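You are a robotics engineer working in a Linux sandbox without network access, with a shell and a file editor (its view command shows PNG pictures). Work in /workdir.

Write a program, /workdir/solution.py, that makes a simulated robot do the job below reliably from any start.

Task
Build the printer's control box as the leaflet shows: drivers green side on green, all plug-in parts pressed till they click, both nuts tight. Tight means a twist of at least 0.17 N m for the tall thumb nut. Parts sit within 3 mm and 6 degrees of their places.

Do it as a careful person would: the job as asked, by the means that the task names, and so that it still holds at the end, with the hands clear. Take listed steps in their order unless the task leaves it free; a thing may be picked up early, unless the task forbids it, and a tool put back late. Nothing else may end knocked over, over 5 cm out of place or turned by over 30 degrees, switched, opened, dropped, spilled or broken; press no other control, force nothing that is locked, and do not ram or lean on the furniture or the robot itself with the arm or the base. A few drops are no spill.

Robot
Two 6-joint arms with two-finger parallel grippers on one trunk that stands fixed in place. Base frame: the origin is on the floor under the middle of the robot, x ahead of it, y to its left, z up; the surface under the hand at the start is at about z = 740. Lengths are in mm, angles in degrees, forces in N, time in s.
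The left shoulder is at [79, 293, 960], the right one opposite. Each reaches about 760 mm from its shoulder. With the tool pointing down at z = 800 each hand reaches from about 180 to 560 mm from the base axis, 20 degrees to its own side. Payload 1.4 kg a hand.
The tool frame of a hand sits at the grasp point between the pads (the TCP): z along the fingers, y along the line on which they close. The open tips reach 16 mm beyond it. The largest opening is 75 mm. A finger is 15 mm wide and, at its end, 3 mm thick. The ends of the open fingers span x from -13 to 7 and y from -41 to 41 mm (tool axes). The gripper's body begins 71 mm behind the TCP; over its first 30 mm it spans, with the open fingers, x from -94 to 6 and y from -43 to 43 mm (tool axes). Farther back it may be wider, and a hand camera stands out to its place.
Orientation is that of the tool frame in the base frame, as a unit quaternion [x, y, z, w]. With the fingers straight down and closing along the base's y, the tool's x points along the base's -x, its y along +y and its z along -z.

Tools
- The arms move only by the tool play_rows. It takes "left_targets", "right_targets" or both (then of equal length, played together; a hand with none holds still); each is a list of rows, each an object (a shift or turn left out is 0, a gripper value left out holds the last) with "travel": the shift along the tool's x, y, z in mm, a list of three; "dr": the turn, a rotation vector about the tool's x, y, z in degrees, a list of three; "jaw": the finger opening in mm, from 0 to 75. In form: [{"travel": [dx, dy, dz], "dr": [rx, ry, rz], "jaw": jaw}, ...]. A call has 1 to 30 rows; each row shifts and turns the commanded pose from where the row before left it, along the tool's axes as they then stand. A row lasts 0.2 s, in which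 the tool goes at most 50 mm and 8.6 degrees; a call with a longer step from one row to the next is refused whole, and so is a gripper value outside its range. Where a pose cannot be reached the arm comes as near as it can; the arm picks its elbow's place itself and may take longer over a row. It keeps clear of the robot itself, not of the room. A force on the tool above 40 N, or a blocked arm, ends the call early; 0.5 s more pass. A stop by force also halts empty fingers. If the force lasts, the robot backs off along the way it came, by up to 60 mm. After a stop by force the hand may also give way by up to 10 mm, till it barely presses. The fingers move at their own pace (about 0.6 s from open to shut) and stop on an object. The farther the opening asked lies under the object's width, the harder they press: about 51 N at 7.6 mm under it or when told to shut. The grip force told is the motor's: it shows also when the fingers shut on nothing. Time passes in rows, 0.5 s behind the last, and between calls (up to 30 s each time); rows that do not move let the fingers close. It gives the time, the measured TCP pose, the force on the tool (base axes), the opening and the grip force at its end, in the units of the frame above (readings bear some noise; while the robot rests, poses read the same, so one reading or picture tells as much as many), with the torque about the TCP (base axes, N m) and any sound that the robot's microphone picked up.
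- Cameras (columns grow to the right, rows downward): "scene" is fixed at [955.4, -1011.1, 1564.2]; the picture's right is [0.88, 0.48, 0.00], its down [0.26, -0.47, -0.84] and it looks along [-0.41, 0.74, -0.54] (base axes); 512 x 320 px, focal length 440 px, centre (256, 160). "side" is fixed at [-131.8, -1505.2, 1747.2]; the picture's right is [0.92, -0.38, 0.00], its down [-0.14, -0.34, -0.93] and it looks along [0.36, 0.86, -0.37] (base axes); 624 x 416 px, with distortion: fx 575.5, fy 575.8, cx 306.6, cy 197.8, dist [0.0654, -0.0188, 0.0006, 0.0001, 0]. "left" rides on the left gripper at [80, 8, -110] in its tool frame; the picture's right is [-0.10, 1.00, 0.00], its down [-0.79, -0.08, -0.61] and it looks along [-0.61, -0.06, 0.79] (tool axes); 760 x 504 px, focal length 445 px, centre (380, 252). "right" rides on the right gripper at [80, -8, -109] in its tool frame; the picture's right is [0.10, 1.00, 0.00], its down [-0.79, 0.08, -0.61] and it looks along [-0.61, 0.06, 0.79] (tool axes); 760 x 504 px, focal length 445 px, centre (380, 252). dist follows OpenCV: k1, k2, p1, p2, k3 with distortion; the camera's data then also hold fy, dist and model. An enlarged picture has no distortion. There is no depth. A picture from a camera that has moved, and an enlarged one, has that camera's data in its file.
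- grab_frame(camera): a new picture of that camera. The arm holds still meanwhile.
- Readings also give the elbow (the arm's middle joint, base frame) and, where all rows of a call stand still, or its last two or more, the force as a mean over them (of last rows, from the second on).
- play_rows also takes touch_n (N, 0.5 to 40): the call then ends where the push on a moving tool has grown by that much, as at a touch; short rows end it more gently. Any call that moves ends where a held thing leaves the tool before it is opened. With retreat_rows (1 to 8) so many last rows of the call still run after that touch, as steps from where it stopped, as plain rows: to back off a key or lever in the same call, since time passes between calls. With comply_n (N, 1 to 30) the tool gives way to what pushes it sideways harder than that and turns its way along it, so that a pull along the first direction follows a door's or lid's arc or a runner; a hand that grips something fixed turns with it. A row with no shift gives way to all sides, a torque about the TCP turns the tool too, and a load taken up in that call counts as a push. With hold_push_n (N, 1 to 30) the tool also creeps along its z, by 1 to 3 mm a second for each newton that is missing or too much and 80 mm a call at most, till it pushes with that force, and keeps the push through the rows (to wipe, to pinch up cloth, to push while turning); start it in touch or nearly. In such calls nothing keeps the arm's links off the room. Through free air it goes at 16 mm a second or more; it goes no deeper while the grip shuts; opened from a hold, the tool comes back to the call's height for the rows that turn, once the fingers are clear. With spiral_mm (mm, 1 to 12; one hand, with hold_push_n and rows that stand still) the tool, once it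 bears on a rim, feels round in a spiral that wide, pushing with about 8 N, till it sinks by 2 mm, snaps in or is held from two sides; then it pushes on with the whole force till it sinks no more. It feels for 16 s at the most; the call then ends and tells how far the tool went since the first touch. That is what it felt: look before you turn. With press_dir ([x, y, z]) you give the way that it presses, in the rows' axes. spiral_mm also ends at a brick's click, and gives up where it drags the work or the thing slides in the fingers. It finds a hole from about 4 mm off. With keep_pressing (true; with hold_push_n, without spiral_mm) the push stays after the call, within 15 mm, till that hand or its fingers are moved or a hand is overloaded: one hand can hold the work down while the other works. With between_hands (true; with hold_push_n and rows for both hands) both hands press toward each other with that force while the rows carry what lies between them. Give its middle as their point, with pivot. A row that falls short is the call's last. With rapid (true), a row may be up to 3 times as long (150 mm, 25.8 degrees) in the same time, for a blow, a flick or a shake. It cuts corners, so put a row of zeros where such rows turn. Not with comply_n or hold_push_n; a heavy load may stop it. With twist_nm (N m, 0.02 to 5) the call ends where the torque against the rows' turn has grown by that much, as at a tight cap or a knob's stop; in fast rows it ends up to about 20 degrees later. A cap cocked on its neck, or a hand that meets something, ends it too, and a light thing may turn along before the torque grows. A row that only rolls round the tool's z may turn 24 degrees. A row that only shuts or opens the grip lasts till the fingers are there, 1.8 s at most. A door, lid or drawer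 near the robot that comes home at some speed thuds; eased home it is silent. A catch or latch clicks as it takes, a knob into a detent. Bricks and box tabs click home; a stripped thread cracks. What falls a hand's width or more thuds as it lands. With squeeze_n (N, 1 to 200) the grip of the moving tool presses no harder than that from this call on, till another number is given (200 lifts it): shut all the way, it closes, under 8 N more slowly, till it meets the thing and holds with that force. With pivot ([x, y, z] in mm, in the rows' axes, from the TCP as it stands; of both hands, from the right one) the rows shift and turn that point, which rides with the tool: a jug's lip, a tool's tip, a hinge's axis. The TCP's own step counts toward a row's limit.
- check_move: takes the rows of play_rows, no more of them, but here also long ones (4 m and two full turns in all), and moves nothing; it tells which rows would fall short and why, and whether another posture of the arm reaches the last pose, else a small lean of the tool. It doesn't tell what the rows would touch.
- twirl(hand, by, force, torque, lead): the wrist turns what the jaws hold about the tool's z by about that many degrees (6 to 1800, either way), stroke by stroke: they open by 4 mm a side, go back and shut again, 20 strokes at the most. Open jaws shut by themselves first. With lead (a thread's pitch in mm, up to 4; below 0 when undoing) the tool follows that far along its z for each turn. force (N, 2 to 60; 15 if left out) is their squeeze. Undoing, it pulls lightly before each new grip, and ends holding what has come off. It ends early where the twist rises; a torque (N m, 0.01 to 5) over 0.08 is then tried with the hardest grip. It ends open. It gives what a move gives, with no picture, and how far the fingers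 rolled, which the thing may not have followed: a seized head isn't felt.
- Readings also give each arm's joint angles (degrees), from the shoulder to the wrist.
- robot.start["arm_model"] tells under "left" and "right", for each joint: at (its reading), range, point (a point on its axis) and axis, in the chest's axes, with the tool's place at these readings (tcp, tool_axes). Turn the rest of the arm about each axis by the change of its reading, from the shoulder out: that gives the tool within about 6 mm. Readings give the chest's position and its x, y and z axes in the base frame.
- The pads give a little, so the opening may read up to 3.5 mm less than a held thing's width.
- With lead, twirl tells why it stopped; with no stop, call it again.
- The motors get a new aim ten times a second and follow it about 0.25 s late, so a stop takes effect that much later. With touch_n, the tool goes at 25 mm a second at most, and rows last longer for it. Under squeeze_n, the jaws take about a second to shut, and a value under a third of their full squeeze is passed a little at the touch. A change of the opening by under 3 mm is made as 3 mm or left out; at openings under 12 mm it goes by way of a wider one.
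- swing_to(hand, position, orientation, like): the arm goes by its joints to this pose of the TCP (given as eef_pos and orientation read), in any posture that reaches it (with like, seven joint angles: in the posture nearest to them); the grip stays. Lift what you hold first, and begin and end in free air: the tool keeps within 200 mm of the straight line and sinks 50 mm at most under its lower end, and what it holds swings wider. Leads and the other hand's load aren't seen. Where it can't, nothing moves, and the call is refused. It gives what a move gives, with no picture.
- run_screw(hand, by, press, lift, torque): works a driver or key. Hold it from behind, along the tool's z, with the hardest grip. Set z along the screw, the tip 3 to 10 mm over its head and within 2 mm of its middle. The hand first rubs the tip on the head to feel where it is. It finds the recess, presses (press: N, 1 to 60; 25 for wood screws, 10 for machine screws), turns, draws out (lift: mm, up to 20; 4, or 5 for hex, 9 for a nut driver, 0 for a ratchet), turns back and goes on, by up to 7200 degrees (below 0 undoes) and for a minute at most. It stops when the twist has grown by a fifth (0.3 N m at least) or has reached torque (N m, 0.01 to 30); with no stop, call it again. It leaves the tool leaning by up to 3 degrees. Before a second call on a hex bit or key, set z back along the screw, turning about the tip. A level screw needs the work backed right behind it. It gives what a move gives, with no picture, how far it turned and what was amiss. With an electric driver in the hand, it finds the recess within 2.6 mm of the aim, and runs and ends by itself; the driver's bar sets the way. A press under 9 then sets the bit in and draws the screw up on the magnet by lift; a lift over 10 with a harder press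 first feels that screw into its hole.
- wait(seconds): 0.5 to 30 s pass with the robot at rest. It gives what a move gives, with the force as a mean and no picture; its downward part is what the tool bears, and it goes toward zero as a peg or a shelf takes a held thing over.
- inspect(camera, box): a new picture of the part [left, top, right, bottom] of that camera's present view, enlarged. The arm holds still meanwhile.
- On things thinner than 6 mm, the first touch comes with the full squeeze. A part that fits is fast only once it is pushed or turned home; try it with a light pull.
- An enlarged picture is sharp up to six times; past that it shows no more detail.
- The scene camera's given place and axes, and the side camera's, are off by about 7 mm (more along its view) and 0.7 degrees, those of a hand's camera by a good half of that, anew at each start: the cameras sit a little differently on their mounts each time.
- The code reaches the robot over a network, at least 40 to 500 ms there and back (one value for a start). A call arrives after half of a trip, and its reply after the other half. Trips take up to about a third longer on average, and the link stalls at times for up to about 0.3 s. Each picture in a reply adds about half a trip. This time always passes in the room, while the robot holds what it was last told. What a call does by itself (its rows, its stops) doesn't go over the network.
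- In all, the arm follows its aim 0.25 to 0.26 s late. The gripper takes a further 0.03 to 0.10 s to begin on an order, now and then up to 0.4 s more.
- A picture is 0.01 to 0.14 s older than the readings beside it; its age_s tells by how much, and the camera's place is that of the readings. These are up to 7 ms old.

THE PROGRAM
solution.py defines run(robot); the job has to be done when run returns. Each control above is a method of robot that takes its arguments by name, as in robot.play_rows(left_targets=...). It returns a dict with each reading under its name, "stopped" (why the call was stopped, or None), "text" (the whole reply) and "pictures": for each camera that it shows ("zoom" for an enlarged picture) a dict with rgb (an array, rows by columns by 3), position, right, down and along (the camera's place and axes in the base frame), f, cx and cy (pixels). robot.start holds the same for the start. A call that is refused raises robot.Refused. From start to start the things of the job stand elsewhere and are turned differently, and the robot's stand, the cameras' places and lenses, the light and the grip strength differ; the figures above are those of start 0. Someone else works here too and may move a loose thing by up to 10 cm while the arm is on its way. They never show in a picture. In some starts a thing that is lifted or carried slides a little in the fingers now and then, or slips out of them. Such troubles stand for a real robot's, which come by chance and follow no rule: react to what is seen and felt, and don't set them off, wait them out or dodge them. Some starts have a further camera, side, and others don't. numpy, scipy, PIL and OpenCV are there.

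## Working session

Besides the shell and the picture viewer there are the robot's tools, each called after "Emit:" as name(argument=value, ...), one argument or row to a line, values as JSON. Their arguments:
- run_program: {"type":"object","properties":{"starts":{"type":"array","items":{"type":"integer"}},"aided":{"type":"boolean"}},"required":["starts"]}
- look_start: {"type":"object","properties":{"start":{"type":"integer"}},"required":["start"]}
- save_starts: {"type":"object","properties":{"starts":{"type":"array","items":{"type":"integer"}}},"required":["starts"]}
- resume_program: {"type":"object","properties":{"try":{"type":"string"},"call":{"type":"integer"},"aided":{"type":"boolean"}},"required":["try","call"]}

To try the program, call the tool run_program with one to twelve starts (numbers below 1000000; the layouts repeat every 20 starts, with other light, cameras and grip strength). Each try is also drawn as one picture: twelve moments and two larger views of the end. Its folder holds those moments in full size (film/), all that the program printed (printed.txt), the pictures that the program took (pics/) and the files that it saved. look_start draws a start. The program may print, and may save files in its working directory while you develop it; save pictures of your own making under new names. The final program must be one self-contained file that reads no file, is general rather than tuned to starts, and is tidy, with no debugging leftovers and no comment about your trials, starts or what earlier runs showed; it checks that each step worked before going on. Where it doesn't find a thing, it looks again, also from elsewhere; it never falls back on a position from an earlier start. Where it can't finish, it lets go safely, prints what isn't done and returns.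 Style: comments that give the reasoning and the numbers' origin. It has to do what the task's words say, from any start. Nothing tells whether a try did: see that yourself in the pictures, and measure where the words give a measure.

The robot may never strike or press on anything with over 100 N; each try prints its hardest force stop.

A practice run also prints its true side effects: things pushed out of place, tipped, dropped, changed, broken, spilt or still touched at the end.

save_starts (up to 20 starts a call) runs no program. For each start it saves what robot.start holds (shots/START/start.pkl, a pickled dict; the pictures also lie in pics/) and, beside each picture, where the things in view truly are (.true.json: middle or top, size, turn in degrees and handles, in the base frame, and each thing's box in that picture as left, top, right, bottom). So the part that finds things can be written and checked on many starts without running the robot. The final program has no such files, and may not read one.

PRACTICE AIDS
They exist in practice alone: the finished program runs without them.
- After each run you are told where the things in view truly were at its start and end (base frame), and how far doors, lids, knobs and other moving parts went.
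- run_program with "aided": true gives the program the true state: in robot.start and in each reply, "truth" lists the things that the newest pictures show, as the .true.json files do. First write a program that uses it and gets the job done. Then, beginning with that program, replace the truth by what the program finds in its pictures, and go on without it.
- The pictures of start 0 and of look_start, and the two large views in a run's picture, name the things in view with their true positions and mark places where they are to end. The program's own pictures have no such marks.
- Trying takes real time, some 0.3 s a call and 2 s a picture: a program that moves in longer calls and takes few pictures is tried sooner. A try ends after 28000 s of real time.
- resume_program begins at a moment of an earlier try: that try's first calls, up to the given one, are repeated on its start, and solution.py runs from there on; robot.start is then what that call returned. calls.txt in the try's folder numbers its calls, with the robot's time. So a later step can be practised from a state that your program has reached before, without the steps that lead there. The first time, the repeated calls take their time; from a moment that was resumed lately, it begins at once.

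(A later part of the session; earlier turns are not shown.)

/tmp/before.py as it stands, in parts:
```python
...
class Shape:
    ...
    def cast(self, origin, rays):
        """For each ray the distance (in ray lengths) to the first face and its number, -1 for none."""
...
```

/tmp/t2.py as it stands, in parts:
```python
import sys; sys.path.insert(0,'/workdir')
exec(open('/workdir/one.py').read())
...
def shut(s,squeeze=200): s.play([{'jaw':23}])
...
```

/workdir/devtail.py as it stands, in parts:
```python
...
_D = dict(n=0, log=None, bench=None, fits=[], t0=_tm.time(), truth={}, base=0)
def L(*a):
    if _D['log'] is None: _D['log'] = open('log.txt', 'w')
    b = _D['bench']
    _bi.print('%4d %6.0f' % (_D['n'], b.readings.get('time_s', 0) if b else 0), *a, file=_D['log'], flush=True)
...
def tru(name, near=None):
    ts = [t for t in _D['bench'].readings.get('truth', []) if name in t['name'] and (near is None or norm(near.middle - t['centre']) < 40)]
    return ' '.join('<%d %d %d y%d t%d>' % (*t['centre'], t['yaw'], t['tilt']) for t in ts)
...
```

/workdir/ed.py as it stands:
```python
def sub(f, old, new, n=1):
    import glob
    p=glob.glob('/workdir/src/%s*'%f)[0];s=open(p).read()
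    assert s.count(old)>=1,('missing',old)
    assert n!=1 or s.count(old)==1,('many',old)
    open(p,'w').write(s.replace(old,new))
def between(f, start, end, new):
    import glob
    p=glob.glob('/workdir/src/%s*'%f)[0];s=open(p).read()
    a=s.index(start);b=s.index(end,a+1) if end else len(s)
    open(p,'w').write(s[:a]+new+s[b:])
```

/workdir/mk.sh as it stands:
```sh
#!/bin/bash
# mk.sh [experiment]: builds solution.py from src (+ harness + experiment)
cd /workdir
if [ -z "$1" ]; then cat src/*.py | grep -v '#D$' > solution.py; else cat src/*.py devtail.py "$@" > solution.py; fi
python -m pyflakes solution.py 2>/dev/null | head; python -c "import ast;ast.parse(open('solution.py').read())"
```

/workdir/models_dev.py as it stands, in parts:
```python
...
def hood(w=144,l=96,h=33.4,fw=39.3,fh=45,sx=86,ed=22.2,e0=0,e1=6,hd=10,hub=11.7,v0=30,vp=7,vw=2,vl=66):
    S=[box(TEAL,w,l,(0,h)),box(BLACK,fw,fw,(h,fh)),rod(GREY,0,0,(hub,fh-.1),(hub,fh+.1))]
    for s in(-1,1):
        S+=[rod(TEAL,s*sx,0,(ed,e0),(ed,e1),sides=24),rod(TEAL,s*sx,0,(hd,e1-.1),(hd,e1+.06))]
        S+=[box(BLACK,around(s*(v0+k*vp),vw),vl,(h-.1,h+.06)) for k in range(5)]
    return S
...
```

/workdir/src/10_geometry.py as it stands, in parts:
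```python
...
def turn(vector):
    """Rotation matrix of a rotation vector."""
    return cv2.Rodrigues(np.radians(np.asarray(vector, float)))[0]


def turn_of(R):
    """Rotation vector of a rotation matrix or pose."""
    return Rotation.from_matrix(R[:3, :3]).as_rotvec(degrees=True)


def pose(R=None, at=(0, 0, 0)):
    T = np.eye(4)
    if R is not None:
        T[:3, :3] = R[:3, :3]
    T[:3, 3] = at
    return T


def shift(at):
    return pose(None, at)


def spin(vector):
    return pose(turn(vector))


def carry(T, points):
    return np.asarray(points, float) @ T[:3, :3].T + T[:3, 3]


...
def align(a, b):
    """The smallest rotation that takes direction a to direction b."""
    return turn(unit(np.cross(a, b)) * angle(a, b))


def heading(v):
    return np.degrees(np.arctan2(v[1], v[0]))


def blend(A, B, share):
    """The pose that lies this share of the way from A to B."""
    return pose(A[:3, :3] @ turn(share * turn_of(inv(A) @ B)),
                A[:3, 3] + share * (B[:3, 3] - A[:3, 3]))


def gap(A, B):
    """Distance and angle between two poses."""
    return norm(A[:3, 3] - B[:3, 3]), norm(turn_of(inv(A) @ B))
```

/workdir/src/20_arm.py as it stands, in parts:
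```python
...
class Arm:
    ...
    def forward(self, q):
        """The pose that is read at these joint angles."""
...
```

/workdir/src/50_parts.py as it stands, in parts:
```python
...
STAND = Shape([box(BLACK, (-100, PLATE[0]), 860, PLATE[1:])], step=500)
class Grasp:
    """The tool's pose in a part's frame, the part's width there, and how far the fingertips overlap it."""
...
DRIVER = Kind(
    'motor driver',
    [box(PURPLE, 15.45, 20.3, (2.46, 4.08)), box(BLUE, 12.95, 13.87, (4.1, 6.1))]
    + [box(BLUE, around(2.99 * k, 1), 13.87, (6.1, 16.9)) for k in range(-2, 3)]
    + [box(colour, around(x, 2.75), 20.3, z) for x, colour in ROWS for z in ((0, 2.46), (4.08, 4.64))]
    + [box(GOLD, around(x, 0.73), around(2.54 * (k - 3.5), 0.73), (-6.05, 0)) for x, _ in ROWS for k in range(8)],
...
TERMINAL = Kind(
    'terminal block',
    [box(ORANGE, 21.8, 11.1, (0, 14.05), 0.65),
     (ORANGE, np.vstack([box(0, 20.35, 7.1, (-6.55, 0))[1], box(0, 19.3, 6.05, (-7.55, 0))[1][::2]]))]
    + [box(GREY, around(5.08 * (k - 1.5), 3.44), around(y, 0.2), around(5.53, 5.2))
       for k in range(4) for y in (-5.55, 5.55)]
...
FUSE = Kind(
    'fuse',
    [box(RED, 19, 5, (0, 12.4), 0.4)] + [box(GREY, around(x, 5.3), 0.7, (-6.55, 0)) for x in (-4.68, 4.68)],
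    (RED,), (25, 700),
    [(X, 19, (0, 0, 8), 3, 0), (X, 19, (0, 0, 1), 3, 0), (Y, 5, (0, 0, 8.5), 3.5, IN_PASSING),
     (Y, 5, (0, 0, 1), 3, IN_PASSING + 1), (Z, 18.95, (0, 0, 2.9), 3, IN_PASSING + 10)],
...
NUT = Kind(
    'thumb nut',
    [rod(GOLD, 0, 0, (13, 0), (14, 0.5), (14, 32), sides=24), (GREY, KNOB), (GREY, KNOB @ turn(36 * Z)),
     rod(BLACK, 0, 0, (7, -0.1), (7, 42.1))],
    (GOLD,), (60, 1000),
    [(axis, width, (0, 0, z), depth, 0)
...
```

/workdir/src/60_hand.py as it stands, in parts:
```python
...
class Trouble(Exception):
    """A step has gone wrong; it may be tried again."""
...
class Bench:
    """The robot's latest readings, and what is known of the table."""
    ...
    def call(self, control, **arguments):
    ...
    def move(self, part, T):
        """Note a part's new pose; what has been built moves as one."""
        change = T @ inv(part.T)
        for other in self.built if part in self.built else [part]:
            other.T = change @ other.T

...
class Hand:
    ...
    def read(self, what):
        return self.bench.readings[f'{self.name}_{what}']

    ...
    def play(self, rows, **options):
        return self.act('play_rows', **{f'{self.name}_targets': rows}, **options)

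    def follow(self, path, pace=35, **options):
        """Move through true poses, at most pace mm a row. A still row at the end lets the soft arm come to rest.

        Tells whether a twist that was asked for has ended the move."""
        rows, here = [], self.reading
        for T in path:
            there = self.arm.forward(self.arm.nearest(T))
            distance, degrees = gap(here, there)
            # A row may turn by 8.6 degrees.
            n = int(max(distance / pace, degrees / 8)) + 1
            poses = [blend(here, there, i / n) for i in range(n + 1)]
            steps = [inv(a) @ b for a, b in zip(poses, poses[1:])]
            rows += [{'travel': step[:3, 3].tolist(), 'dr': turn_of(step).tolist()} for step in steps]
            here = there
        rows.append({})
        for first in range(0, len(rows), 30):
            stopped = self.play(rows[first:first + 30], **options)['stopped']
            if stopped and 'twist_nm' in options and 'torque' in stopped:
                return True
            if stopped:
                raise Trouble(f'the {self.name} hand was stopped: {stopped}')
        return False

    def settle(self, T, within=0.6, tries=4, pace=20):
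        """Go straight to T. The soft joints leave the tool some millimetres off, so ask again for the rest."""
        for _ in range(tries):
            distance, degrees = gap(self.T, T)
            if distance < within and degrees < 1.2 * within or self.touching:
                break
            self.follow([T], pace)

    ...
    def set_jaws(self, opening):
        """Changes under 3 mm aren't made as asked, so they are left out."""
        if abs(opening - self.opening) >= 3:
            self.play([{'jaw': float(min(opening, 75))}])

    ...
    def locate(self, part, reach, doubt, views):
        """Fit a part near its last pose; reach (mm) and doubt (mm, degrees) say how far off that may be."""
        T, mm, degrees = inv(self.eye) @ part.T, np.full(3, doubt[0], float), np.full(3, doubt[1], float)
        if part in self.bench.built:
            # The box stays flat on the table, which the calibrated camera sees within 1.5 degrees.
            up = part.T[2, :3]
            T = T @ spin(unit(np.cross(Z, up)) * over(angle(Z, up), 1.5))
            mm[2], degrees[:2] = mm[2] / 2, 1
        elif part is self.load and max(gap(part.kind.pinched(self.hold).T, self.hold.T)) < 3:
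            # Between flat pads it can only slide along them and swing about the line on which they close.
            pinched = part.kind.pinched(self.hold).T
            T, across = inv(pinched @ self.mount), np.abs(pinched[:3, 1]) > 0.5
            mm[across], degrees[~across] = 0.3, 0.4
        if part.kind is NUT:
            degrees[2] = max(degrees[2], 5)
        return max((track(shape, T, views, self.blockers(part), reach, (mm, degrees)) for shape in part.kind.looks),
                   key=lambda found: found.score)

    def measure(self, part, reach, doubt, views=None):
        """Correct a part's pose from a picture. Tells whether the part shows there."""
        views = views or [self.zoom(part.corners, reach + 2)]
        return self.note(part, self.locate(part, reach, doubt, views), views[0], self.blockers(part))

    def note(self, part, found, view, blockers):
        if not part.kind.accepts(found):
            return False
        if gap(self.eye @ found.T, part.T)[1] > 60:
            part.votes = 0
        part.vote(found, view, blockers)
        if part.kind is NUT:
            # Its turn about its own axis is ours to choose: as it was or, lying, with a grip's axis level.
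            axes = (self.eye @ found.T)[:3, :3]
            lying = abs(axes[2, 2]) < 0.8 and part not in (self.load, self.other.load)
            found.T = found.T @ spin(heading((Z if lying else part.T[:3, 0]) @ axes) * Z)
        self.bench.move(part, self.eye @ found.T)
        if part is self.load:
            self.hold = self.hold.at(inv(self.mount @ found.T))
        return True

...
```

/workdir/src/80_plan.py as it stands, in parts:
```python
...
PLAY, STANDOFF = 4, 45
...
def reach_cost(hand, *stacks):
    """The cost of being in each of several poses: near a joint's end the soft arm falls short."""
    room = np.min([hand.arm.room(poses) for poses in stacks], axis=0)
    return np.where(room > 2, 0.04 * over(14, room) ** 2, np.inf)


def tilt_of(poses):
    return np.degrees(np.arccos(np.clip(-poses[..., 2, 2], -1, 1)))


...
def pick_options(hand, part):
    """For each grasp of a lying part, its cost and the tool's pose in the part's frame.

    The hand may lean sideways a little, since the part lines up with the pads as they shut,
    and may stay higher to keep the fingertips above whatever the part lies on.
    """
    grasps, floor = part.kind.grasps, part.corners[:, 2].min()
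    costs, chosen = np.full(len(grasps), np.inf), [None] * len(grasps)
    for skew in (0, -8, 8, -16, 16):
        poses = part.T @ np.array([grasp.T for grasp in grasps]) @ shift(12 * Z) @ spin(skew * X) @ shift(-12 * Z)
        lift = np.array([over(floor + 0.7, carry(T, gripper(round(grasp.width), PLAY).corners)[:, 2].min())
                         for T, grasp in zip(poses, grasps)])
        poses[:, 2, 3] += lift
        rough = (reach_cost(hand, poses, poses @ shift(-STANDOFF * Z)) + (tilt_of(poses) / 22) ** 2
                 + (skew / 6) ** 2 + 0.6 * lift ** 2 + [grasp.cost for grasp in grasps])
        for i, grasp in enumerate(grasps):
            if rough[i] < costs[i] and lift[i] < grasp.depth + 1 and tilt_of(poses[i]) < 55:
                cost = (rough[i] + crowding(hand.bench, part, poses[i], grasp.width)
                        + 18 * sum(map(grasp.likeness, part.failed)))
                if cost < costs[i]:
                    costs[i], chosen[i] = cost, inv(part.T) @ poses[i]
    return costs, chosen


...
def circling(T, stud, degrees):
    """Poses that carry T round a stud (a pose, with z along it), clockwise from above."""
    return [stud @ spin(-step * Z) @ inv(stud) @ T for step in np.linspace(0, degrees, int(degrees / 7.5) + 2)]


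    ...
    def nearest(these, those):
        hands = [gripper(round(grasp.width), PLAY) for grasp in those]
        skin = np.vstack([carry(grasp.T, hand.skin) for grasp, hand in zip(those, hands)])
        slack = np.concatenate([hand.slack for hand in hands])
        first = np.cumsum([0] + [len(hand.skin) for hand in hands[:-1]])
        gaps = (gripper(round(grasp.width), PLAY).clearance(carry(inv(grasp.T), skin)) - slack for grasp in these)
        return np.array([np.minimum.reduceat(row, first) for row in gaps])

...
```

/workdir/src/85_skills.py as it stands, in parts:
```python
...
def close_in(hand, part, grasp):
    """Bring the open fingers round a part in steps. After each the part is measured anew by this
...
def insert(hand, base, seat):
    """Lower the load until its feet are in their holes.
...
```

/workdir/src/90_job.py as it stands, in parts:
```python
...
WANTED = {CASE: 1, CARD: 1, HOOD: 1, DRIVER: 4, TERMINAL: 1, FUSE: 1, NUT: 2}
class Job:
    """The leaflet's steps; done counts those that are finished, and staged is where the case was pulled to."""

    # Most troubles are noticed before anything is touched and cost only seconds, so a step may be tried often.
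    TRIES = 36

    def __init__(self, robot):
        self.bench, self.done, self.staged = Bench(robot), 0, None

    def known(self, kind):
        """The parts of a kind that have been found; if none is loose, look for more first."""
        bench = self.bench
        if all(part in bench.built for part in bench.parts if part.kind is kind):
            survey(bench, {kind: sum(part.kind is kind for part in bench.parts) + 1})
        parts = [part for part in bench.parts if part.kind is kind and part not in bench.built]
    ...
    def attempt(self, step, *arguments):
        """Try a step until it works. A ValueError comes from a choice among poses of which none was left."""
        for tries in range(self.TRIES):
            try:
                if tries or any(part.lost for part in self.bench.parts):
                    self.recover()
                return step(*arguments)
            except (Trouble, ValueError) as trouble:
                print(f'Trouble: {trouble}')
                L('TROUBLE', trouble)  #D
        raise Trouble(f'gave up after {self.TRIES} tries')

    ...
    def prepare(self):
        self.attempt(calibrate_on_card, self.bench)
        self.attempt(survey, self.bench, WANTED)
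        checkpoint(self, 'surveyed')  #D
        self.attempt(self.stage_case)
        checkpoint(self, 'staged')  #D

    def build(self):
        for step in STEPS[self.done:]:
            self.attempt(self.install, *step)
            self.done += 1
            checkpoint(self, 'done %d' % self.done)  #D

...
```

```bash
cd /workdir && cp -r src bak_ctx15a && cat > /tmp/e1.py <<'EOF'
import sys; sys.path.insert(0,'/workdir')
from ed import *
# fuse lies flat
sub('60','''        self.bench.move(part, self.eye @ found.T)
        if part is self.load:''','''        if part.kind is FUSE and loose and abs(up[1]) > 0.9:
            # Lying on its broad face it shows little of how it leans, so it is taken to be level.
            middle = shift(FUSE.shape.middle)
            found.T = found.T @ middle @ pose(align(np.sign(up[1]) * Y, up)) @ inv(middle)
        self.bench.move(part, self.eye @ found.T)
        if part is self.load:''')
sub('60','''        if part.kind is NUT:
            # Its turn about its own axis is ours to choose: as it was or, lying, with a grip's axis level.
            axes = (self.eye @ found.T)[:3, :3]
            lying = abs(axes[2, 2]) < 0.8 and part not in (self.load, self.other.load)
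            found.T = found.T @ spin(heading((Z if lying else part.T[:3, 0]) @ axes) * Z)
''','''        axes, loose = (self.eye @ found.T)[:3, :3], part not in (self.load, self.other.load)
        up = axes[2]
        if part.kind is NUT:
            # Its turn about its own axis is ours to choose: as it was or, lying, with a grip's axis level.
            found.T = found.T @ spin(heading(up if loose and abs(up[2]) < 0.8 else part.T[:3, 0] @ axes) * Z)
''')
# rows apart from follow
between('60','    def follow(self, path','    def settle(','''    def calls(self, path, pace, turning):
        """The rows that lead through true poses, by at most pace mm and so many degrees each, 30 to a call.
        A still row at the end lets the soft arm come to rest."""
        rows, here = [], self.reading
        for T in path:
            there = self.arm.forward(self.arm.nearest(T))
            distance, degrees = gap(here, there)
            n = int(max(distance / pace, degrees / turning)) + 1
            poses = [blend(here, there, i / n) for i in range(n + 1)]
            steps = [inv(a) @ b for a, b in zip(poses, poses[1:])]
            rows += [{'travel': step[:3, 3].tolist(), 'dr': turn_of(step).tolist()} for step in steps]
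            here = there
        rows.append({})
        return [rows[first:first + 30] for first in range(0, len(rows), 30)]

    def follow(self, path, pace=35, **options):
        """Move through true poses; a row may turn by 8.6 degrees.
        Tells whether a twist that was asked for has ended the move."""
        for rows in self.calls(path, pace, 8):
            stopped = self.play(rows, **options)['stopped']
            if stopped and 'twist_nm' in options and 'torque' in stopped:
                return True
            if stopped:
                raise Trouble(f'the {self.name} hand was stopped: {stopped}')
        return False

''')
# the plate hides the part from the camera
sub('80','''        rough = (reach_cost(hand, poses, poses @ shift(-STANDOFF * Z)) + (tilt_of(poses) / 22) ** 2
                 + (skew / 6) ** 2 + 0.6 * lift ** 2 + [grasp.cost for grasp in grasps])
''','''        backed = poses @ shift(-STANDOFF * Z)
        # Close to the robot, its plate may come between the camera and the part.
        blind = STAND.cast(part.middle - 10 * X, (backed @ hand.mount)[:, :3, 3] - part.middle)[0] < 1
        rough = (reach_cost(hand, poses, backed) + (tilt_of(poses) / 22) ** 2 + 30 * blind
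                 + (skew / 6) ** 2 + 0.6 * lift ** 2 + [grasp.cost for grasp in grasps])
''')
# patience
sub('90','''    # Most troubles are noticed before anything is touched and cost only seconds, so a step may be tried often.
    TRIES = 36
''','''    # Most troubles are noticed before anything is touched and cost only seconds, so a step may be tried
    # often, for as long as PATIENCE (s) lasts.
    TRIES, PATIENCE = 80, 1800
''')
sub('90','''        for tries in range(self.TRIES):
            try:''','''        until = self.bench.readings['time_s'] + self.PATIENCE
        for tries in range(self.TRIES):
            try:''')
sub('90','''        raise Trouble(f'gave up after {self.TRIES} tries')''','''            if self.bench.readings['time_s'] > until:
                break
        raise Trouble(f'gave up after {tries + 1} tries')''')
EOF
python /tmp/e1.py
cat > ex/r7.py <<'EOF'
class Cut(BaseException): pass
_call1 = Bench.call
def _call2(self, control, **a):
    if _tm.time() - _D['t0'] > 2500: raise Cut
    return _call1(self, control, **a)
Bench.call = _call2
def screw_down(hand, nut, hood, seat, grasp, stroke):
    opening = 40
    close_in(hand, hood, Grasp(grasp, opening - 2 * PLAY, 6))
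    from_stud = shift(-(hood.T @ seat)[:3, 3]) @ hood.T @ grasp
    down = False
    todo = list('FMSQWUM')
    def log(what, note=''):
        L('hard', what, '%.0f' % gap(start, hand.T)[1], 'w', hand.opening, hand.read('grasp_force'), 'F', np.array(hand.read('contact_force')), 'Tq', np.array(hand.read('ft_torque')) * 100, tru('nut', nut), tru('case'), hand.bench.heard[-30:], note or '')
    for turned in range(stroke, 14 * 360, stroke):
        hand.shut(200 if down else 14)
        start = hand.T; stud = hood.T @ seat
        if not down:
            down = hand.follow(circling(start, stud, stroke)[1:], twist_nm=0.1) and turned > 1900 or turned > 2300
            L('stroke', '%.0f' % gap(start, hand.T)[1], tru('nut', nut), tru('case'))
        else:
            what = todo.pop(0)
            try:
                if what == 'F':
                    hand.follow(circling(start, stud, 58)[1:]); log(what)
                    for _ in range(3): hand.play([{}] * 10); log('h')
                elif what in 'SMQ':
                    rate, far = {'S': (0.12, 30), 'M': (0.25, 45), 'Q': (0.5, 45)}[what]
                    for rows in hand.calls(circling(start, stud, far)[1:], 35, rate):
                        log(what, hand.play(rows)['stopped'])
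                elif what == 'W':
                    knob = shift(carry(stud, 36 * Z))
                    way = [knob @ spin(3 * turn(90 * i * Z) @ X) @ spin(-1.5 * i * Z) @ inv(knob) @ start for i in range(1, 31)] + circling(start, stud, 46)[-1:]
                    for rows in hand.calls(way, 35, 2.5):
                        log(what, hand.play(rows)['stopped'])
                elif what == 'U':
                    for T in circling(start, stud, 60)[1:]:
                        hand.follow([T], hold_push_n=15, press_dir=hand.downward); log(what)
            except Trouble as e: log('x', str(e))
        hand.set_jaws(opening)
        if not todo: raise Cut
        back = circling(shift((hood.T @ seat)[:3, 3]) @ from_stud, hood.T @ seat, gap(start, hand.T)[1])[::-1]
        hand.follow([shift(14 * Z) @ T for T in [hand.T] + back])
        if down or turned // stroke % 3 == 0: hand.measure(hood, 8, (4, 2))
        hand.settle(shift((hood.T @ seat)[:3, 3]) @ from_stud, 1.5, tries=3)
def print(*a): pass
def run(robot):
    _D['robot'] = robot
    job = Job(robot); job.done = 7; Job.TRIES = 6
    for k in (DRIVER, TERMINAL, FUSE): del WANTED[k]
    try:
        job.prepare(); job.build()
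    except (Cut, Trouble): pass
EOF
./mk.sh ex/r7.py; export OMP_NUM_THREADS=1; cat one.py | head -30; timeout 400 python /tmp/t2.py 2>&1 | cut -c1-150 | tail -30
```

```text
import glob
for _f in sorted(glob.glob('/workdir/src/[1-9]*.py')): exec(compile(open(_f).read(),_f,'exec'))
exec(compile(open('/workdir/devtail.py').read().replace("open('log.txt', 'w')","open('/tmp/log.txt','w')").replace("'fits.pkl'","'/tmp/fits.pkl'").replace("'fits","'/tmp/fits").replace("'ck","'/tmp/ck"),'devtail','exec'))
_D['robot']=None;_D['k']=0
def load_ck(run,n): return restore('/workdir/runs/%s/ck/%s.pkl'%(run,n))
identify built card -> (None, 0) 4.3s
find_again Trouble the card is not to be found again 8.8s
first_look -> False 0.8s
pick_best terminal Trouble the terminal block is not where it was 10.7s
meeting -> (np.float64(1.2324897673701716), array([[ -0.5,  -0.7,   0.5, 438. ],
       [  0.1,   0.5,   0.9, -78.8],
       [ -0.9,   0.5,  -0.2, 944.2],
       [  0. ,   0. ,   0. ,   1. ]])) 0.0s
check_load Trouble the fuse does not show in the right hand 4.3s
press_home Trouble the fuse does not click 0.0s
insert hood Trouble the box is not where it was 6.6s
identify built hood -> (None, 0) 3.0s
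sits -> False 0.0s
fasten Trouble the nut does not come tight 0.9s
put_aside fuse -> None 10.8s
fetch fuse -> right 0.1s
fetch hood -> left 0.2s
put_aside hood -> None 0.1s
put_aside nut -> None 9.9s
325.652 MB
```

Emit:
run_program(
  starts=[502,508,509,514,516,518],
  aided=true,
)

```text
start 502: the program ran to its end; ended at 821 s after 392 calls; force stops 0; side effects: none; picture: runs/043_start502/film.png
truly, at the start (base frame, mm): controller case middle [454.0, 158.0, 754.0], turned -168.0 degrees; controller card middle [464.0, -9.0, 762.0], turned 37.0 degrees; fan hood middle [429.0, 502.0, 768.0], turned 84.0 degrees; motor driver middle [475.0, -168.0, 758.0], turned 50.0 degrees; motor driver middle [396.0, -258.0, 755.0], turned 159.0 degrees; motor driver middle [385.0, -230.0, 757.0], turned -13.0 degrees; motor driver middle [408.0, -214.0, 756.0], turned -179.0 degrees; flat fuse middle [347.0, -121.0, 749.0], turned -12.0 degrees; terminal block middle [350.0, -163.0, 757.0], turned -87.0 degrees; tall thumb nut middle [271.0, 316.0, 753.0], turned -165.0 degrees; tall thumb nut middle [370.0, 321.0, 756.0], turned -39.0 degrees; circuit parts board middle [408.0, -130.0, 747.0], turned -87.0 degrees; fan hood board middle [362.0, 412.0, 743.0], turned -87.0 degrees
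truly, at the end (base frame, mm): controller case middle [347.0, 153.0, 755.0], turned -145.0 degrees; controller card middle [464.0, -9.0, 762.0], turned 37.0 degrees; fan hood middle [349.0, 149.0, 777.0], turned 35.0 degrees; motor driver middle [475.0, -168.0, 758.0], turned 50.0 degrees; motor driver middle [396.0, -258.0, 755.0], turned 159.0 degrees; motor driver middle [385.0, -230.0, 757.0], turned -13.0 degrees; motor driver middle [408.0, -214.0, 756.0], turned -179.0 degrees; flat fuse middle [347.0, -121.0, 749.0], turned -12.0 degrees; terminal block middle [350.0, -163.0, 757.0], turned -87.0 degrees; tall thumb nut middle [271.0, 315.0, 753.0], turned -162.0 degrees; tall thumb nut middle [279.0, 100.0, 781.0], turned 138.0 degrees; fan hood board middle [363.0, 411.0, 743.0], turned -87.0 degrees; circuit parts board middle [408.0, -130.0, 747.0], turned -87.0 degrees; orange t-shirt middle [611.0, -422.0, 776.0], its own corners (two of the hem, then the upper outer ends) [[616.0, -501.0, 745.0], [607.0, -429.0, 745.0], [709.0, -372.0, 745.0], [534.0, -477.0, 745.0]], the middle of its top edge [634.0, -338.0, 749.0], 21% lying open; laundry bin middle [620.0, -425.0, 782.0], turned 0.0 degrees

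start 508: the program ran to its end; ended at 947 s after 427 calls; force stops 0; side effects: none; picture: runs/043_start508/film.png
truly, at the start (base frame, mm): controller case middle [465.0, 158.0, 754.0], turned 36.0 degrees; controller card middle [498.0, -27.0, 760.0], turned -172.0 degrees; fan hood middle [410.0, 529.0, 768.0], turned 123.0 degrees; motor driver middle [284.0, -242.0, 748.0], turned -168.0 degrees; motor driver middle [522.0, -190.0, 750.0], turned -3.0 degrees; motor driver middle [511.0, -255.0, 752.0], turned 27.0 degrees; motor driver middle [459.0, -216.0, 758.0], turned -168.0 degrees; flat fuse middle [340.0, 2.0, 749.0], turned -103.0 degrees; terminal block middle [387.0, -139.0, 751.0], turned -52.0 degrees; tall thumb nut middle [392.0, 300.0, 756.0], turned 139.0 degrees; tall thumb nut middle [363.0, 361.0, 752.0], turned -123.0 degrees; orange t-shirt middle [611.0, -422.0, 776.0], its own corners (two of the hem, then the upper outer ends) [[616.0, -501.0, 745.0], [607.0, -429.0, 745.0], [709.0, -372.0, 745.0], [534.0, -477.0, 745.0]], the middle of its top edge [634.0, -338.0, 749.0], 21% lying open; circuit parts board middle [410.0, -130.0, 747.0], turned -90.0 degrees; laundry bin middle [620.0, -425.0, 782.0], turned 0.0 degrees; fan hood board middle [466.0, 430.0, 743.0], turned -92.0 degrees
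truly, at the end (base frame, mm): controller case middle [379.0, 159.0, 755.0], turned 10.0 degrees; controller card middle [498.0, -27.0, 760.0], turned -172.0 degrees; fan hood middle [377.0, 162.0, 777.0], turned 10.0 degrees; motor driver middle [284.0, -242.0, 748.0], turned -168.0 degrees; motor driver middle [522.0, -190.0, 750.0], turned -3.0 degrees; motor driver middle [511.0, -255.0, 752.0], turned 27.0 degrees; motor driver middle [459.0, -216.0, 758.0], turned -168.0 degrees; flat fuse middle [340.0, 2.0, 749.0], turned -103.0 degrees; terminal block middle [387.0, -139.0, 751.0], turned -52.0 degrees; tall thumb nut middle [392.0, 300.0, 756.0], turned 139.0 degrees; tall thumb nut middle [293.0, 148.0, 781.0], turned -149.0 degrees; fan hood board middle [466.0, 430.0, 743.0], turned -92.0 degrees; orange t-shirt middle [611.0, -422.0, 776.0], its own corners (two of the hem, then the upper outer ends) [[616.0, -501.0, 745.0], [607.0, -429.0, 745.0], [709.0, -372.0, 745.0], [534.0, -477.0, 745.0]], the middle of its top edge [634.0, -338.0, 749.0], 21% lying open; circuit parts board middle [410.0, -130.0, 747.0], turned -90.0 degrees; laundry bin middle [620.0, -425.0, 782.0], turned 0.0 degrees

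start 509: the program ran to its end; ended at 872 s after 397 calls; force stops 0; side effects: none; picture: runs/043_start509/film.png
truly, at the start (base frame, mm): controller case middle [510.0, 50.0, 754.0], turned -90.0 degrees; controller card middle [507.0, -164.0, 758.0], turned 70.0 degrees; fan hood middle [356.0, 392.0, 768.0], turned 25.0 degrees; motor driver middle [385.0, -301.0, 757.0], turned 100.0 degrees; motor driver middle [424.0, -315.0, 758.0], turned -91.0 degrees; motor driver middle [485.0, -344.0, 758.0], turned 102.0 degrees; motor driver middle [341.0, -362.0, 757.0], turned -53.0 degrees; flat fuse middle [324.0, -72.0, 746.0], turned -130.0 degrees; terminal block middle [338.0, -292.0, 751.0], turned -105.0 degrees; tall thumb nut middle [320.0, 235.0, 754.0], turned -162.0 degrees; tall thumb nut middle [471.0, 260.0, 756.0], turned 81.0 degrees; circuit parts board middle [410.0, -230.0, 747.0], turned -90.0 degrees; fan hood board middle [418.0, 350.0, 743.0], turned -86.0 degrees; control box leaflet middle [733.0, 155.0, 873.0], turned -86.0 degrees
truly, at the end (base frame, mm): controller case middle [379.0, 29.0, 755.0], turned -99.0 degrees; controller card middle [507.0, -164.0, 758.0], turned 70.0 degrees; fan hood middle [383.0, 27.0, 777.0], turned -99.0 degrees; motor driver middle [385.0, -301.0, 757.0], turned 100.0 degrees; motor driver middle [424.0, -315.0, 758.0], turned -91.0 degrees; motor driver middle [485.0, -344.0, 758.0], turned 102.0 degrees; motor driver middle [341.0, -362.0, 757.0], turned -53.0 degrees; flat fuse middle [324.0, -72.0, 746.0], turned -130.0 degrees; terminal block middle [338.0, -292.0, 751.0], turned -105.0 degrees; tall thumb nut middle [320.0, 235.0, 754.0], turned -162.0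 degrees; tall thumb nut middle [369.0, -57.0, 781.0], turned 103.0 degrees; fan hood board middle [418.0, 350.0, 743.0], turned -86.0 degrees; circuit parts board middle [410.0, -230.0, 747.0], turned -90.0 degrees; orange t-shirt middle [611.0, -522.0, 776.0], its own corners (two of the hem, then the upper outer ends) [[615.0, -601.0, 745.0], [607.0, -529.0, 745.0], [709.0, -473.0, 745.0], [534.0, -577.0, 745.0]], the middle of its top edge [633.0, -438.0, 749.0], 21% lying open; laundry bin middle [620.0, -525.0, 782.0], turned 0.0 degrees

start 514: the program ran to its end; ended at 881 s after 393 calls; force stops 0; side effects: none; picture: runs/043_start514/film.png
truly, at the start (base frame, mm): controller case middle [465.0, 36.0, 754.0], turned -26.0 degrees; controller card middle [460.0, -157.0, 758.0], turned 158.0 degrees; fan hood middle [301.0, 407.0, 768.0], turned 62.0 degrees; motor driver middle [242.0, -284.0, 750.0], turned -167.0 degrees; motor driver middle [268.0, -344.0, 757.0], turned -147.0 degrees; motor driver middle [332.0, -327.0, 757.0], turned 104.0 degrees; motor driver middle [422.0, -244.0, 756.0], turned 101.0 degrees; flat fuse middle [299.0, -96.0, 749.0], turned 114.0 degrees; terminal block middle [316.0, -293.0, 751.0], turned 114.0 degrees; tall thumb nut middle [424.0, 274.0, 756.0], turned -133.0 degrees; tall thumb nut middle [320.0, 231.0, 756.0], turned -143.0 degrees; circuit parts board middle [360.0, -230.0, 747.0], turned -90.0 degrees; fan hood board middle [392.0, 321.0, 743.0], turned -82.0 degrees; control box leaflet middle [701.0, 133.0, 873.0], turned -92.0 degrees
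truly, at the end (base frame, mm): controller case middle [426.0, 56.0, 754.0], turned -105.0 degrees; controller card middle [460.0, -157.0, 758.0], turned 158.0 degrees; fan hood middle [430.0, 56.0, 777.0], turned 75.0 degrees; motor driver middle [242.0, -284.0, 750.0], turned -167.0 degrees; motor driver middle [268.0, -344.0, 757.0], turned -147.0 degrees; motor driver middle [332.0, -327.0, 757.0], turned 104.0 degrees; motor driver middle [422.0, -244.0, 756.0], turned 101.0 degrees; flat fuse middle [299.0, -96.0, 749.0], turned 114.0 degrees; terminal block middle [316.0, -293.0, 751.0], turned 114.0 degrees; tall thumb nut middle [424.0, 274.0, 756.0], turned -75.0 degrees; tall thumb nut middle [452.0, 139.0, 781.0], turned 140.0 degrees; fan hood board middle [391.0, 323.0, 743.0], turned -82.0 degrees; circuit parts board middle [360.0, -230.0, 747.0], turned -90.0 degrees; orange t-shirt middle [561.0, -522.0, 776.0], its own corners (two of the hem, then the upper outer ends) [[565.0, -601.0, 745.0], [557.0, -529.0, 745.0], [659.0, -473.0, 745.0], [484.0, -577.0, 745.0]], the middle of its top edge [583.0, -438.0, 749.0], 21% lying open; laundry bin middle [570.0, -525.0, 782.0], turned 0.0 degrees

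start 516: the program ran to its end; ended at 899 s after 409 calls; force stops 0; side effects: none; picture: runs/043_start516/film.png
truly, at the start (base frame, mm): controller case middle [485.0, -2.0, 754.0], turned -76.0 degrees; controller card middle [475.0, -203.0, 757.0], turned 109.0 degrees; fan hood middle [269.0, 358.0, 768.0], turned 142.0 degrees; motor driver middle [302.0, -397.0, 757.0], turned -78.0 degrees; motor driver middle [253.0, -297.0, 753.0], turned -14.0 degrees; motor driver middle [300.0, -293.0, 757.0], turned 85.0 degrees; motor driver middle [353.0, -395.0, 757.0], turned -174.0 degrees; flat fuse middle [312.0, -188.0, 749.0], turned -117.0 degrees; terminal block middle [253.0, -380.0, 748.0], turned -162.0 degrees; tall thumb nut middle [424.0, 200.0, 756.0], turned 144.0 degrees; tall thumb nut middle [368.0, 158.0, 753.0], turned -51.0 degrees; fan hood board middle [357.0, 310.0, 743.0], turned -90.0 degrees; circuit parts board middle [360.0, -280.0, 747.0], turned -90.0 degrees
truly, at the end (base frame, mm): controller case middle [384.0, -16.0, 754.0], turned -82.0 degrees; controller card middle [475.0, -203.0, 757.0], turned 109.0 degrees; fan hood middle [389.0, -17.0, 777.0], turned 98.0 degrees; motor driver middle [302.0, -397.0, 757.0], turned -78.0 degrees; motor driver middle [253.0, -297.0, 753.0], turned -14.0 degrees; motor driver middle [300.0, -293.0, 757.0], turned 85.0 degrees; motor driver middle [353.0, -395.0, 757.0], turned -174.0 degrees; flat fuse middle [312.0, -188.0, 749.0], turned -117.0 degrees; terminal block middle [253.0, -380.0, 748.0], turned -162.0 degrees; tall thumb nut middle [425.0, 201.0, 756.0], turned 87.0 degrees; tall thumb nut middle [400.0, -101.0, 781.0], turned -159.0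 degrees; fan hood board middle [357.0, 310.0, 743.0], turned -90.0 degrees; circuit parts board middle [360.0, -280.0, 747.0], turned -90.0 degrees; orange t-shirt middle [561.0, -572.0, 776.0], its own corners (two of the hem, then the upper outer ends) [[566.0, -651.0, 745.0], [557.0, -579.0, 745.0], [659.0, -522.0, 745.0], [484.0, -627.0, 745.0]], the middle of its top edge [584.0, -488.0, 749.0], 21% lying open; laundry bin middle [570.0, -575.0, 782.0], turned 0.0 degrees

start 518: the program ran to its end; ended at 1064 s after 533 calls; force stops 0; side effects: none; picture: runs/043_start518/film.png
truly, at the start (base frame, mm): controller case middle [560.0, 200.0, 754.0], turned -90.0 degrees; controller card middle [536.0, 14.0, 762.0], turned 34.0 degrees; fan hood middle [500.0, 598.0, 768.0], turned 21.0 degrees; motor driver middle [530.0, -83.0, 754.0], turned 152.0 degrees; motor driver middle [543.0, -150.0, 758.0], turned -103.0 degrees; motor driver middle [481.0, -152.0, 758.0], turned -169.0 degrees; motor driver middle [571.0, -230.0, 750.0], turned -17.0 degrees; flat fuse middle [396.0, 8.0, 749.0], turned 170.0 degrees; terminal block middle [438.0, -155.0, 751.0], turned -49.0 degrees; tall thumb nut middle [534.0, 404.0, 756.0], turned -86.0 degrees; tall thumb nut middle [350.0, 468.0, 750.0], turned 164.0 degrees; fan hood board middle [473.0, 511.0, 743.0], turned -96.0 degrees; orange t-shirt middle [661.0, -372.0, 776.0], its own corners (two of the hem, then the upper outer ends) [[666.0, -451.0, 745.0], [657.0, -379.0, 745.0], [759.0, -322.0, 745.0], [584.0, -427.0, 745.0]], the middle of its top edge [684.0, -288.0, 749.0], 21% lying open; circuit parts board middle [460.0, -80.0, 747.0], turned -90.0 degrees; laundry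 bin middle [670.0, -375.0, 782.0], turned 0.0 degrees
truly, at the end (base frame, mm): controller case middle [388.0, 182.0, 755.0], turned -104.0 degrees; controller card middle [536.0, 14.0, 762.0], turned 34.0 degrees; fan hood middle [392.0, 180.0, 777.0], turned 76.0 degrees; motor driver middle [530.0, -83.0, 754.0], turned 152.0 degrees; motor driver middle [543.0, -150.0, 758.0], turned -103.0 degrees; motor driver middle [481.0, -152.0, 758.0], turned -169.0 degrees; motor driver middle [571.0, -230.0, 750.0], turned -17.0 degrees; flat fuse middle [396.0, 8.0, 749.0], turned 170.0 degrees; terminal block middle [438.0, -155.0, 751.0], turned -49.0 degrees; tall thumb nut middle [371.0, 97.0, 781.0], turned 12.0 degrees; tall thumb nut middle [350.0, 468.0, 750.0], turned 164.0 degrees; fan hood board middle [475.0, 511.0, 743.0], turned -95.0 degrees
```

```bash
cd /workdir; python /tmp/h.py 043 | fold -w 240; grep -h " hard " runs/043_start516/log.txt | cut -c1-160
```

```text
043_start502
  s-26:139 s-10:34 F27:47 h28:29 h29:27 h29:24 M30:27 M30:21 M32:51 M35:55 M39:54 M42:54 M43:52 S44:27 S44:37 S46:50 S47:51 S50:42 S52:51 S55:53 S58:45 S58:56 Q60:32 Q59:42 Q63:46 Q63:48 W64:23 W67:39 W68:32 U68:25 U71:43 U77:57 U83:50 U89:
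54 U94:61 U95:48 U96:33 U96:23 M96:26 M99:45 M103:50 M108:49 M114:52 M119:58 M119:42 
043_start508
  s-29:139 s-9:19 F27:62 h28:39 h29:26 h29:25 M31:42 M33:33 M34:21 M34:28 M37:46 M41:54 M41:48 S42:17 S42:19 S42:40 S43:43 S46:41 S48:48 S51:47 S52:43 S54:45 Q62:37 Q73:46 Q77:27 Q77:28 W82:6 W92:32 W93:20 U93:14 U97:27 U104:32 U109:36 U116
:30 U122:33 U128:38 U135:40 U141:39 M145:19 M152:33 M158:36 M165:30 M171:23 M178:30 M179:27 
043_start509
  s-17:139 s-10:20 F23:53 h24:37 h24:30 h25:21 M27:54 M31:54 M35:47 M38:44 M39:29 M41:35 M41:34 S41:17 S43:22 S46:24 S49:29 S52:27 S54:24 S56:30 S57:22 S58:25 Q66:41 Q79:46 Q91:58 Q92:56 W95:29 W97:23 W96:23 U96:29 U97:40 U98:55 U104:66 U10
9:63 U110:56 U111:38 U111:32 U111:44 M113:54 M118:57 M124:62t1 M130:64t1 M136:66 M142:59t1 M143:58t1 
043_start514
  s-20:139 s-11:20 F19:41 h20:31 h21:26 h21:23 M23:38 M26:43 M28:30 M30:22 M30:29 M33:47 M33:42 S34:22 S34:21 S34:28 S34:44 S35:41 S37:41 S39:42 S41:44 S42:47 Q44:29 Q45:44 Q49:44 Q49:39 W49:25 W50:39 W50:41 U50:4 U50:2 U50:5 U50:3 U50:3 U5
0:1 U50:1 U50:1 U50:2 M50:29 M52:38 M55:46 M57:42 M59:39 M59:27 M59:21 
043_start516
  s-15:139 s-12:8 F26:56 h27:35 h27:27 h28:23 M29:38 M31:24 M31:19 M33:43 M37:51 M41:63 M41:53 S42:30 S42:38 S44:40 S45:41 S47:43 S49:45 S52:54 S54:43 S55:49 Q56:25 Q57:60 Q59:34 Q60:37 W60:8 W61:30 W61:25 U61:61 U62:39 U62:29 U62:27 U62:48
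 U63:51 U63:37 U63:19 U63:32 M64:53 M67:52 M69:46 M69:30 M69:30 M71:55 M71:55 
043_start518
  s-29:100 s-10:22 F38:24 h38:19 h39:13 h39:19 M43:34 M50:32 M57:37 M63:40 M70:44 M76:46 M77:40 S78:22 S78:31 S80:33 S83:41 S86:32 S89:38 S91:34 S94:46 S96:42 Q101:51 Q103:24 Q107:64 Q108:61 W110:42 W111:22 W111:18 U111:34 U112:32 U112:56 U
113:48 U114:36 U114:24 U114:40 U115:59 U116:48 M117:42 M120:32 M120:25 M122:54 M126:67 M131:57 M131:46 
 325    648 hard F 54 w 22.0 59.1 F [-1.7 -2.   0.2] Tq [ -4. -13.  56.] <412 -90 781 y-109 t0> <388 -7 755 y-77 t0>  
 326    650 hard h 55 w 22.0 59.3 F [-1.8 -1.8 -0.8] Tq [ 0. -5. 35.] <411 -90 781 y-110 t0> <387 -7 755 y-77 t0>  
 327    653 hard h 56 w 22.0 58.7 F [-0.9 -2.8  0.6] Tq [ 0. -9. 27.] <411 -90 781 y-110 t0> <387 -7 755 y-77 t0>  
 328    656 hard h 56 w 22.0 58.9 F [-2.1 -1.6  0.5] Tq [ 1. -3. 23.] <411 -90 781 y-111 t0> <387 -7 755 y-77 t0>  
 335    670 hard M 4 w 22.3 59.1 F [ 0.3 -0.5  0.2] Tq [-7. 17. 38.] <412 -90 781 y-112 t0> <388 -8 754 y-77 t0>  
 336    677 hard M 13 w 22.3 58.7 F [0.6 1.  3. ] Tq [ 1. 13. 24.] <412 -91 781 y-114 t0> <388 -8 754 y-77 t0>  
 337    683 hard M 20 w 22.0 59.2 F [-0.4  0.2  1.4] Tq [ 3.  0. 19.] <411 -91 781 y-114 t0> <388 -8 754 y-77 t0>  
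 338    690 hard M 27 w 21.7 59.2 F [-1.3 -0.9  0.7] Tq [-7. -4. 43.] <411 -91 781 y-116 t0> <387 -8 754 y-77 t0>  
 339    697 hard M 34 w 22.0 59.2 F [-0.5 -1.6  1.1] Tq [ 0. 10. 51.] <411 -91 781 y-120 t0> <387 -8 754 y-77 t0>  
 340    703 hard M 41 w 22.3 58.6 F [-1.4 -0.8  0.5] Tq [-2. -8. 63.] <411 -91 781 y-124 t0> <387 -8 754 y-77 t0>  
 341    705 hard M 42 w 22.3 59.1 F [-2.6  1.1  0.2] Tq [-10. -12.  53.] <411 -91 781 y-124 t0> <387 -8 754 y-77 t0>  
 348    719 hard S 2 w 22.0 59.1 F [-0.9 -1.   1.1] Tq [ 0.  0. 30.] <411 -91 781 y-125 t0> <387 -8 754 y-77 t0>  
 349    726 hard S 5 w 21.7 59.3 F [-2.4 -1.6  0.4] Tq [ 10. -26.  38.] <411 -91 781 y-125 t0> <387 -9 754 y-77 t0>  
 350    732 hard S 8 w 22.0 59.3 F [-0.3 -1.8 -0.5] Tq [-4. 17. 40.] <410 -92 781 y-127 t0> <387 -9 754 y-77 t0>  
 351    739 hard S 11 w 22.0 58.9 F [-0.8 -1.2  0. ] Tq [-12.  16.  41.] <410 -92 781 y-128 t0> <387 -9 754 y-77 t0>  
 352    745 hard S 15 w 22.0 58.6 F [1.6 1.  0.8] Tq [-8. 26. 43.] <410 -92 781 y-130 t0> <387 -9 754 y-77 t0>  
 353    752 hard S 18 w 22.0 59.3 F [-1.5 -1.4  0.1] Tq [ 0. 13. 45.] <410 -92 781 y-133 t0> <387 -9 754 y-78 t0>  
 354    759 hard S 22 w 22.0 58.6 F [-3.  -0.6 -0.4] Tq [-8. -9. 54.] <409 -92 781 y-136 t0> <387 -9 754 y-78 t0>  
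 355    765 hard S 25 w 22.0 58.4 F [-0.5 -0.8 -0.1] Tq [-1. 13. 43.] <409 -93 781 y-138 t0> <387 -9 754 y-78 t0>  
 356    768 hard S 27 w 22.3 58.9 F [-2.  -0.1 -0.5] Tq [ -9. -13.  49.] <409 -93 781 y-139 t0> <387 -9 754 y-78 t0>  
 363    782 hard Q 13 w 22.0 59.3 F [-1.3 -1.9  0. ] Tq [ 0.  0. 25.] <409 -93 781 y-140 t0> <387 -10 754 y-78 t0>  
 364    789 hard Q 25 w 22.0 59.0 F [-2.6 -1.   0.9] Tq [-1. -4. 60.] <409 -93 781 y-141 t0> <387 -10 754 y-78 t0>  
 365    795 hard Q 41 w 22.3 59.4 F [1.6 1.7 4.1] Tq [ 1.  4. 34.] <408 -93 781 y-144 t0> <386 -10 754 y-79 t0>  
 366    796 hard Q 42 w 22.3 59.2 F [1.9 2.3 4.2] Tq [-1. -1. 37.] <408 -93 781 y-145 t0> <386 -10 754 y-79 t0>  
 373    810 hard W 22 w 22.0 58.9 F [ 1.6 -0.2  0.3] Tq [-12.  49.   8.] <407 -97 781 y-145 t0> <387 -13 755 y-79 t0>  
 374    817 hard W 43 w 22.3 59.4 F [ 1.8 -0.6  3.3] Tq [16. 34. 30.] <401 -101 781 y-149 t0> <385 -16 754 y-82 t0>  
 375    818 hard W 44 w 22.3 59.0 F [0.7 0.8 2.5] Tq [-5.  8. 25.] <401 -101 781 y-149 t0> <385 -16 754 y-82 t0>  
 381    826 hard U 3 w 22.0 58.7 F [-4.   0.7 14.4] Tq [10. -4. 61.] <401 -101 781 y-149 t0> <385 -16 754 y-82 t0>  
 382    827 hard U 14 w 22.3 58.9 F [-1.6  1.8 14. ] Tq [ 0. 25. 39.] <401 -101 781 y-150 t0> <385 -16 754 y-82 t0>  
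 383    828 hard U 21 w 22.0 58.5 F [-2.   0.6 11.8] Tq [ 3.  7. 29.] <401 -101 781 y-150 t0> <385 -16 754 y-82 t0>  
 384    829 hard U 27 w 22.0 59.4 F [-2.7 -0.4 12.1] Tq [-1. -9. 27.] <401 -101 781 y-150 t0> <385 -16 754 y-82 t0>  
 385    830 hard U 32 w 21.7 58.8 F [ 0.2  0.7 14.2] Tq [-3. 28. 48.] <401 -101 781 y-150 t0> <385 -16 754 y-82 t0>  
 386    832 hard U 40 w 22.3 59.1 F [-1.8 -0.6 13.1] Tq [-2. -9. 51.] <401 -101 781 y-151 t0> <385 -16 754 y-82 t0>  
 387    833 hard U 47 w 22.3 59.0 F [ 0.  -0.9 10.5] Tq [ 0.  7. 37.] <401 -101 781 y-151 t0> <385 -16 754 y-82 t0>  
 388    834 hard U 54 w 22.0 59.4 F [-1.9 -0.9 13.2] Tq [ -4. -14.  19.] <401 -101 781 y-151 t0> <385 -16 754 y-82 t0>  
 389    835 hard U 59 w 21.7 59.0 F [-1.4 -1.6 10.6] Tq [ -9. -10.  32.] <401 -101 781 y-151 t0> <385 -16 754 y-82 t0>  
 396    850 hard M 4 w 22.0 59.0 F [-0.2 -0.8  1.7] Tq [ 0. 25. 53.] <401 -101 781 y-152 t0> <384 -16 754 y-82 t0>  
 397    856 hard M 11 w 22.0 58.6 F [-1.4 -1.1  0. ] Tq [ 1.  9. 52.] <400 -101 781 y-155 t0> <384 -16 754 y-82 t0>  
 398    863 hard M 19 w 22.3 58.8 F [-0.9 -1.4  1. ] Tq [  7. -11.  46.] <400 -101 781 y-157 t0> <384 -17 754 y-82 t0>  
 399    870 hard M 28 w 22.3 59.2 F [-2.  -0.8  0.4] Tq [  1. -17.  30.] <400 -101 781 y-157 t0> <384 -17 754 y-82 t0>  
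 400    876 hard M 36 w 21.7 59.3 F [1.2 2.2 0.3] Tq [-1.  9. 30.] <400 -101 781 y-157 t0> <384 -17 754 y-82 t0>  
 401    883 hard M 41 w 22.0 59.1 F [-0.5  2.   2.2] Tq [-3. -7. 55.] <400 -101 781 y-159 t0> <384 -17 754 y-82 t0>  
 402    884 hard M 42 w 22.0 59.1 F [-1.5  3.2  3.2] Tq [-11. -16.  55.] <400 -101 781 y-159 t0> <384 -17 754 y-82 t0>  
```

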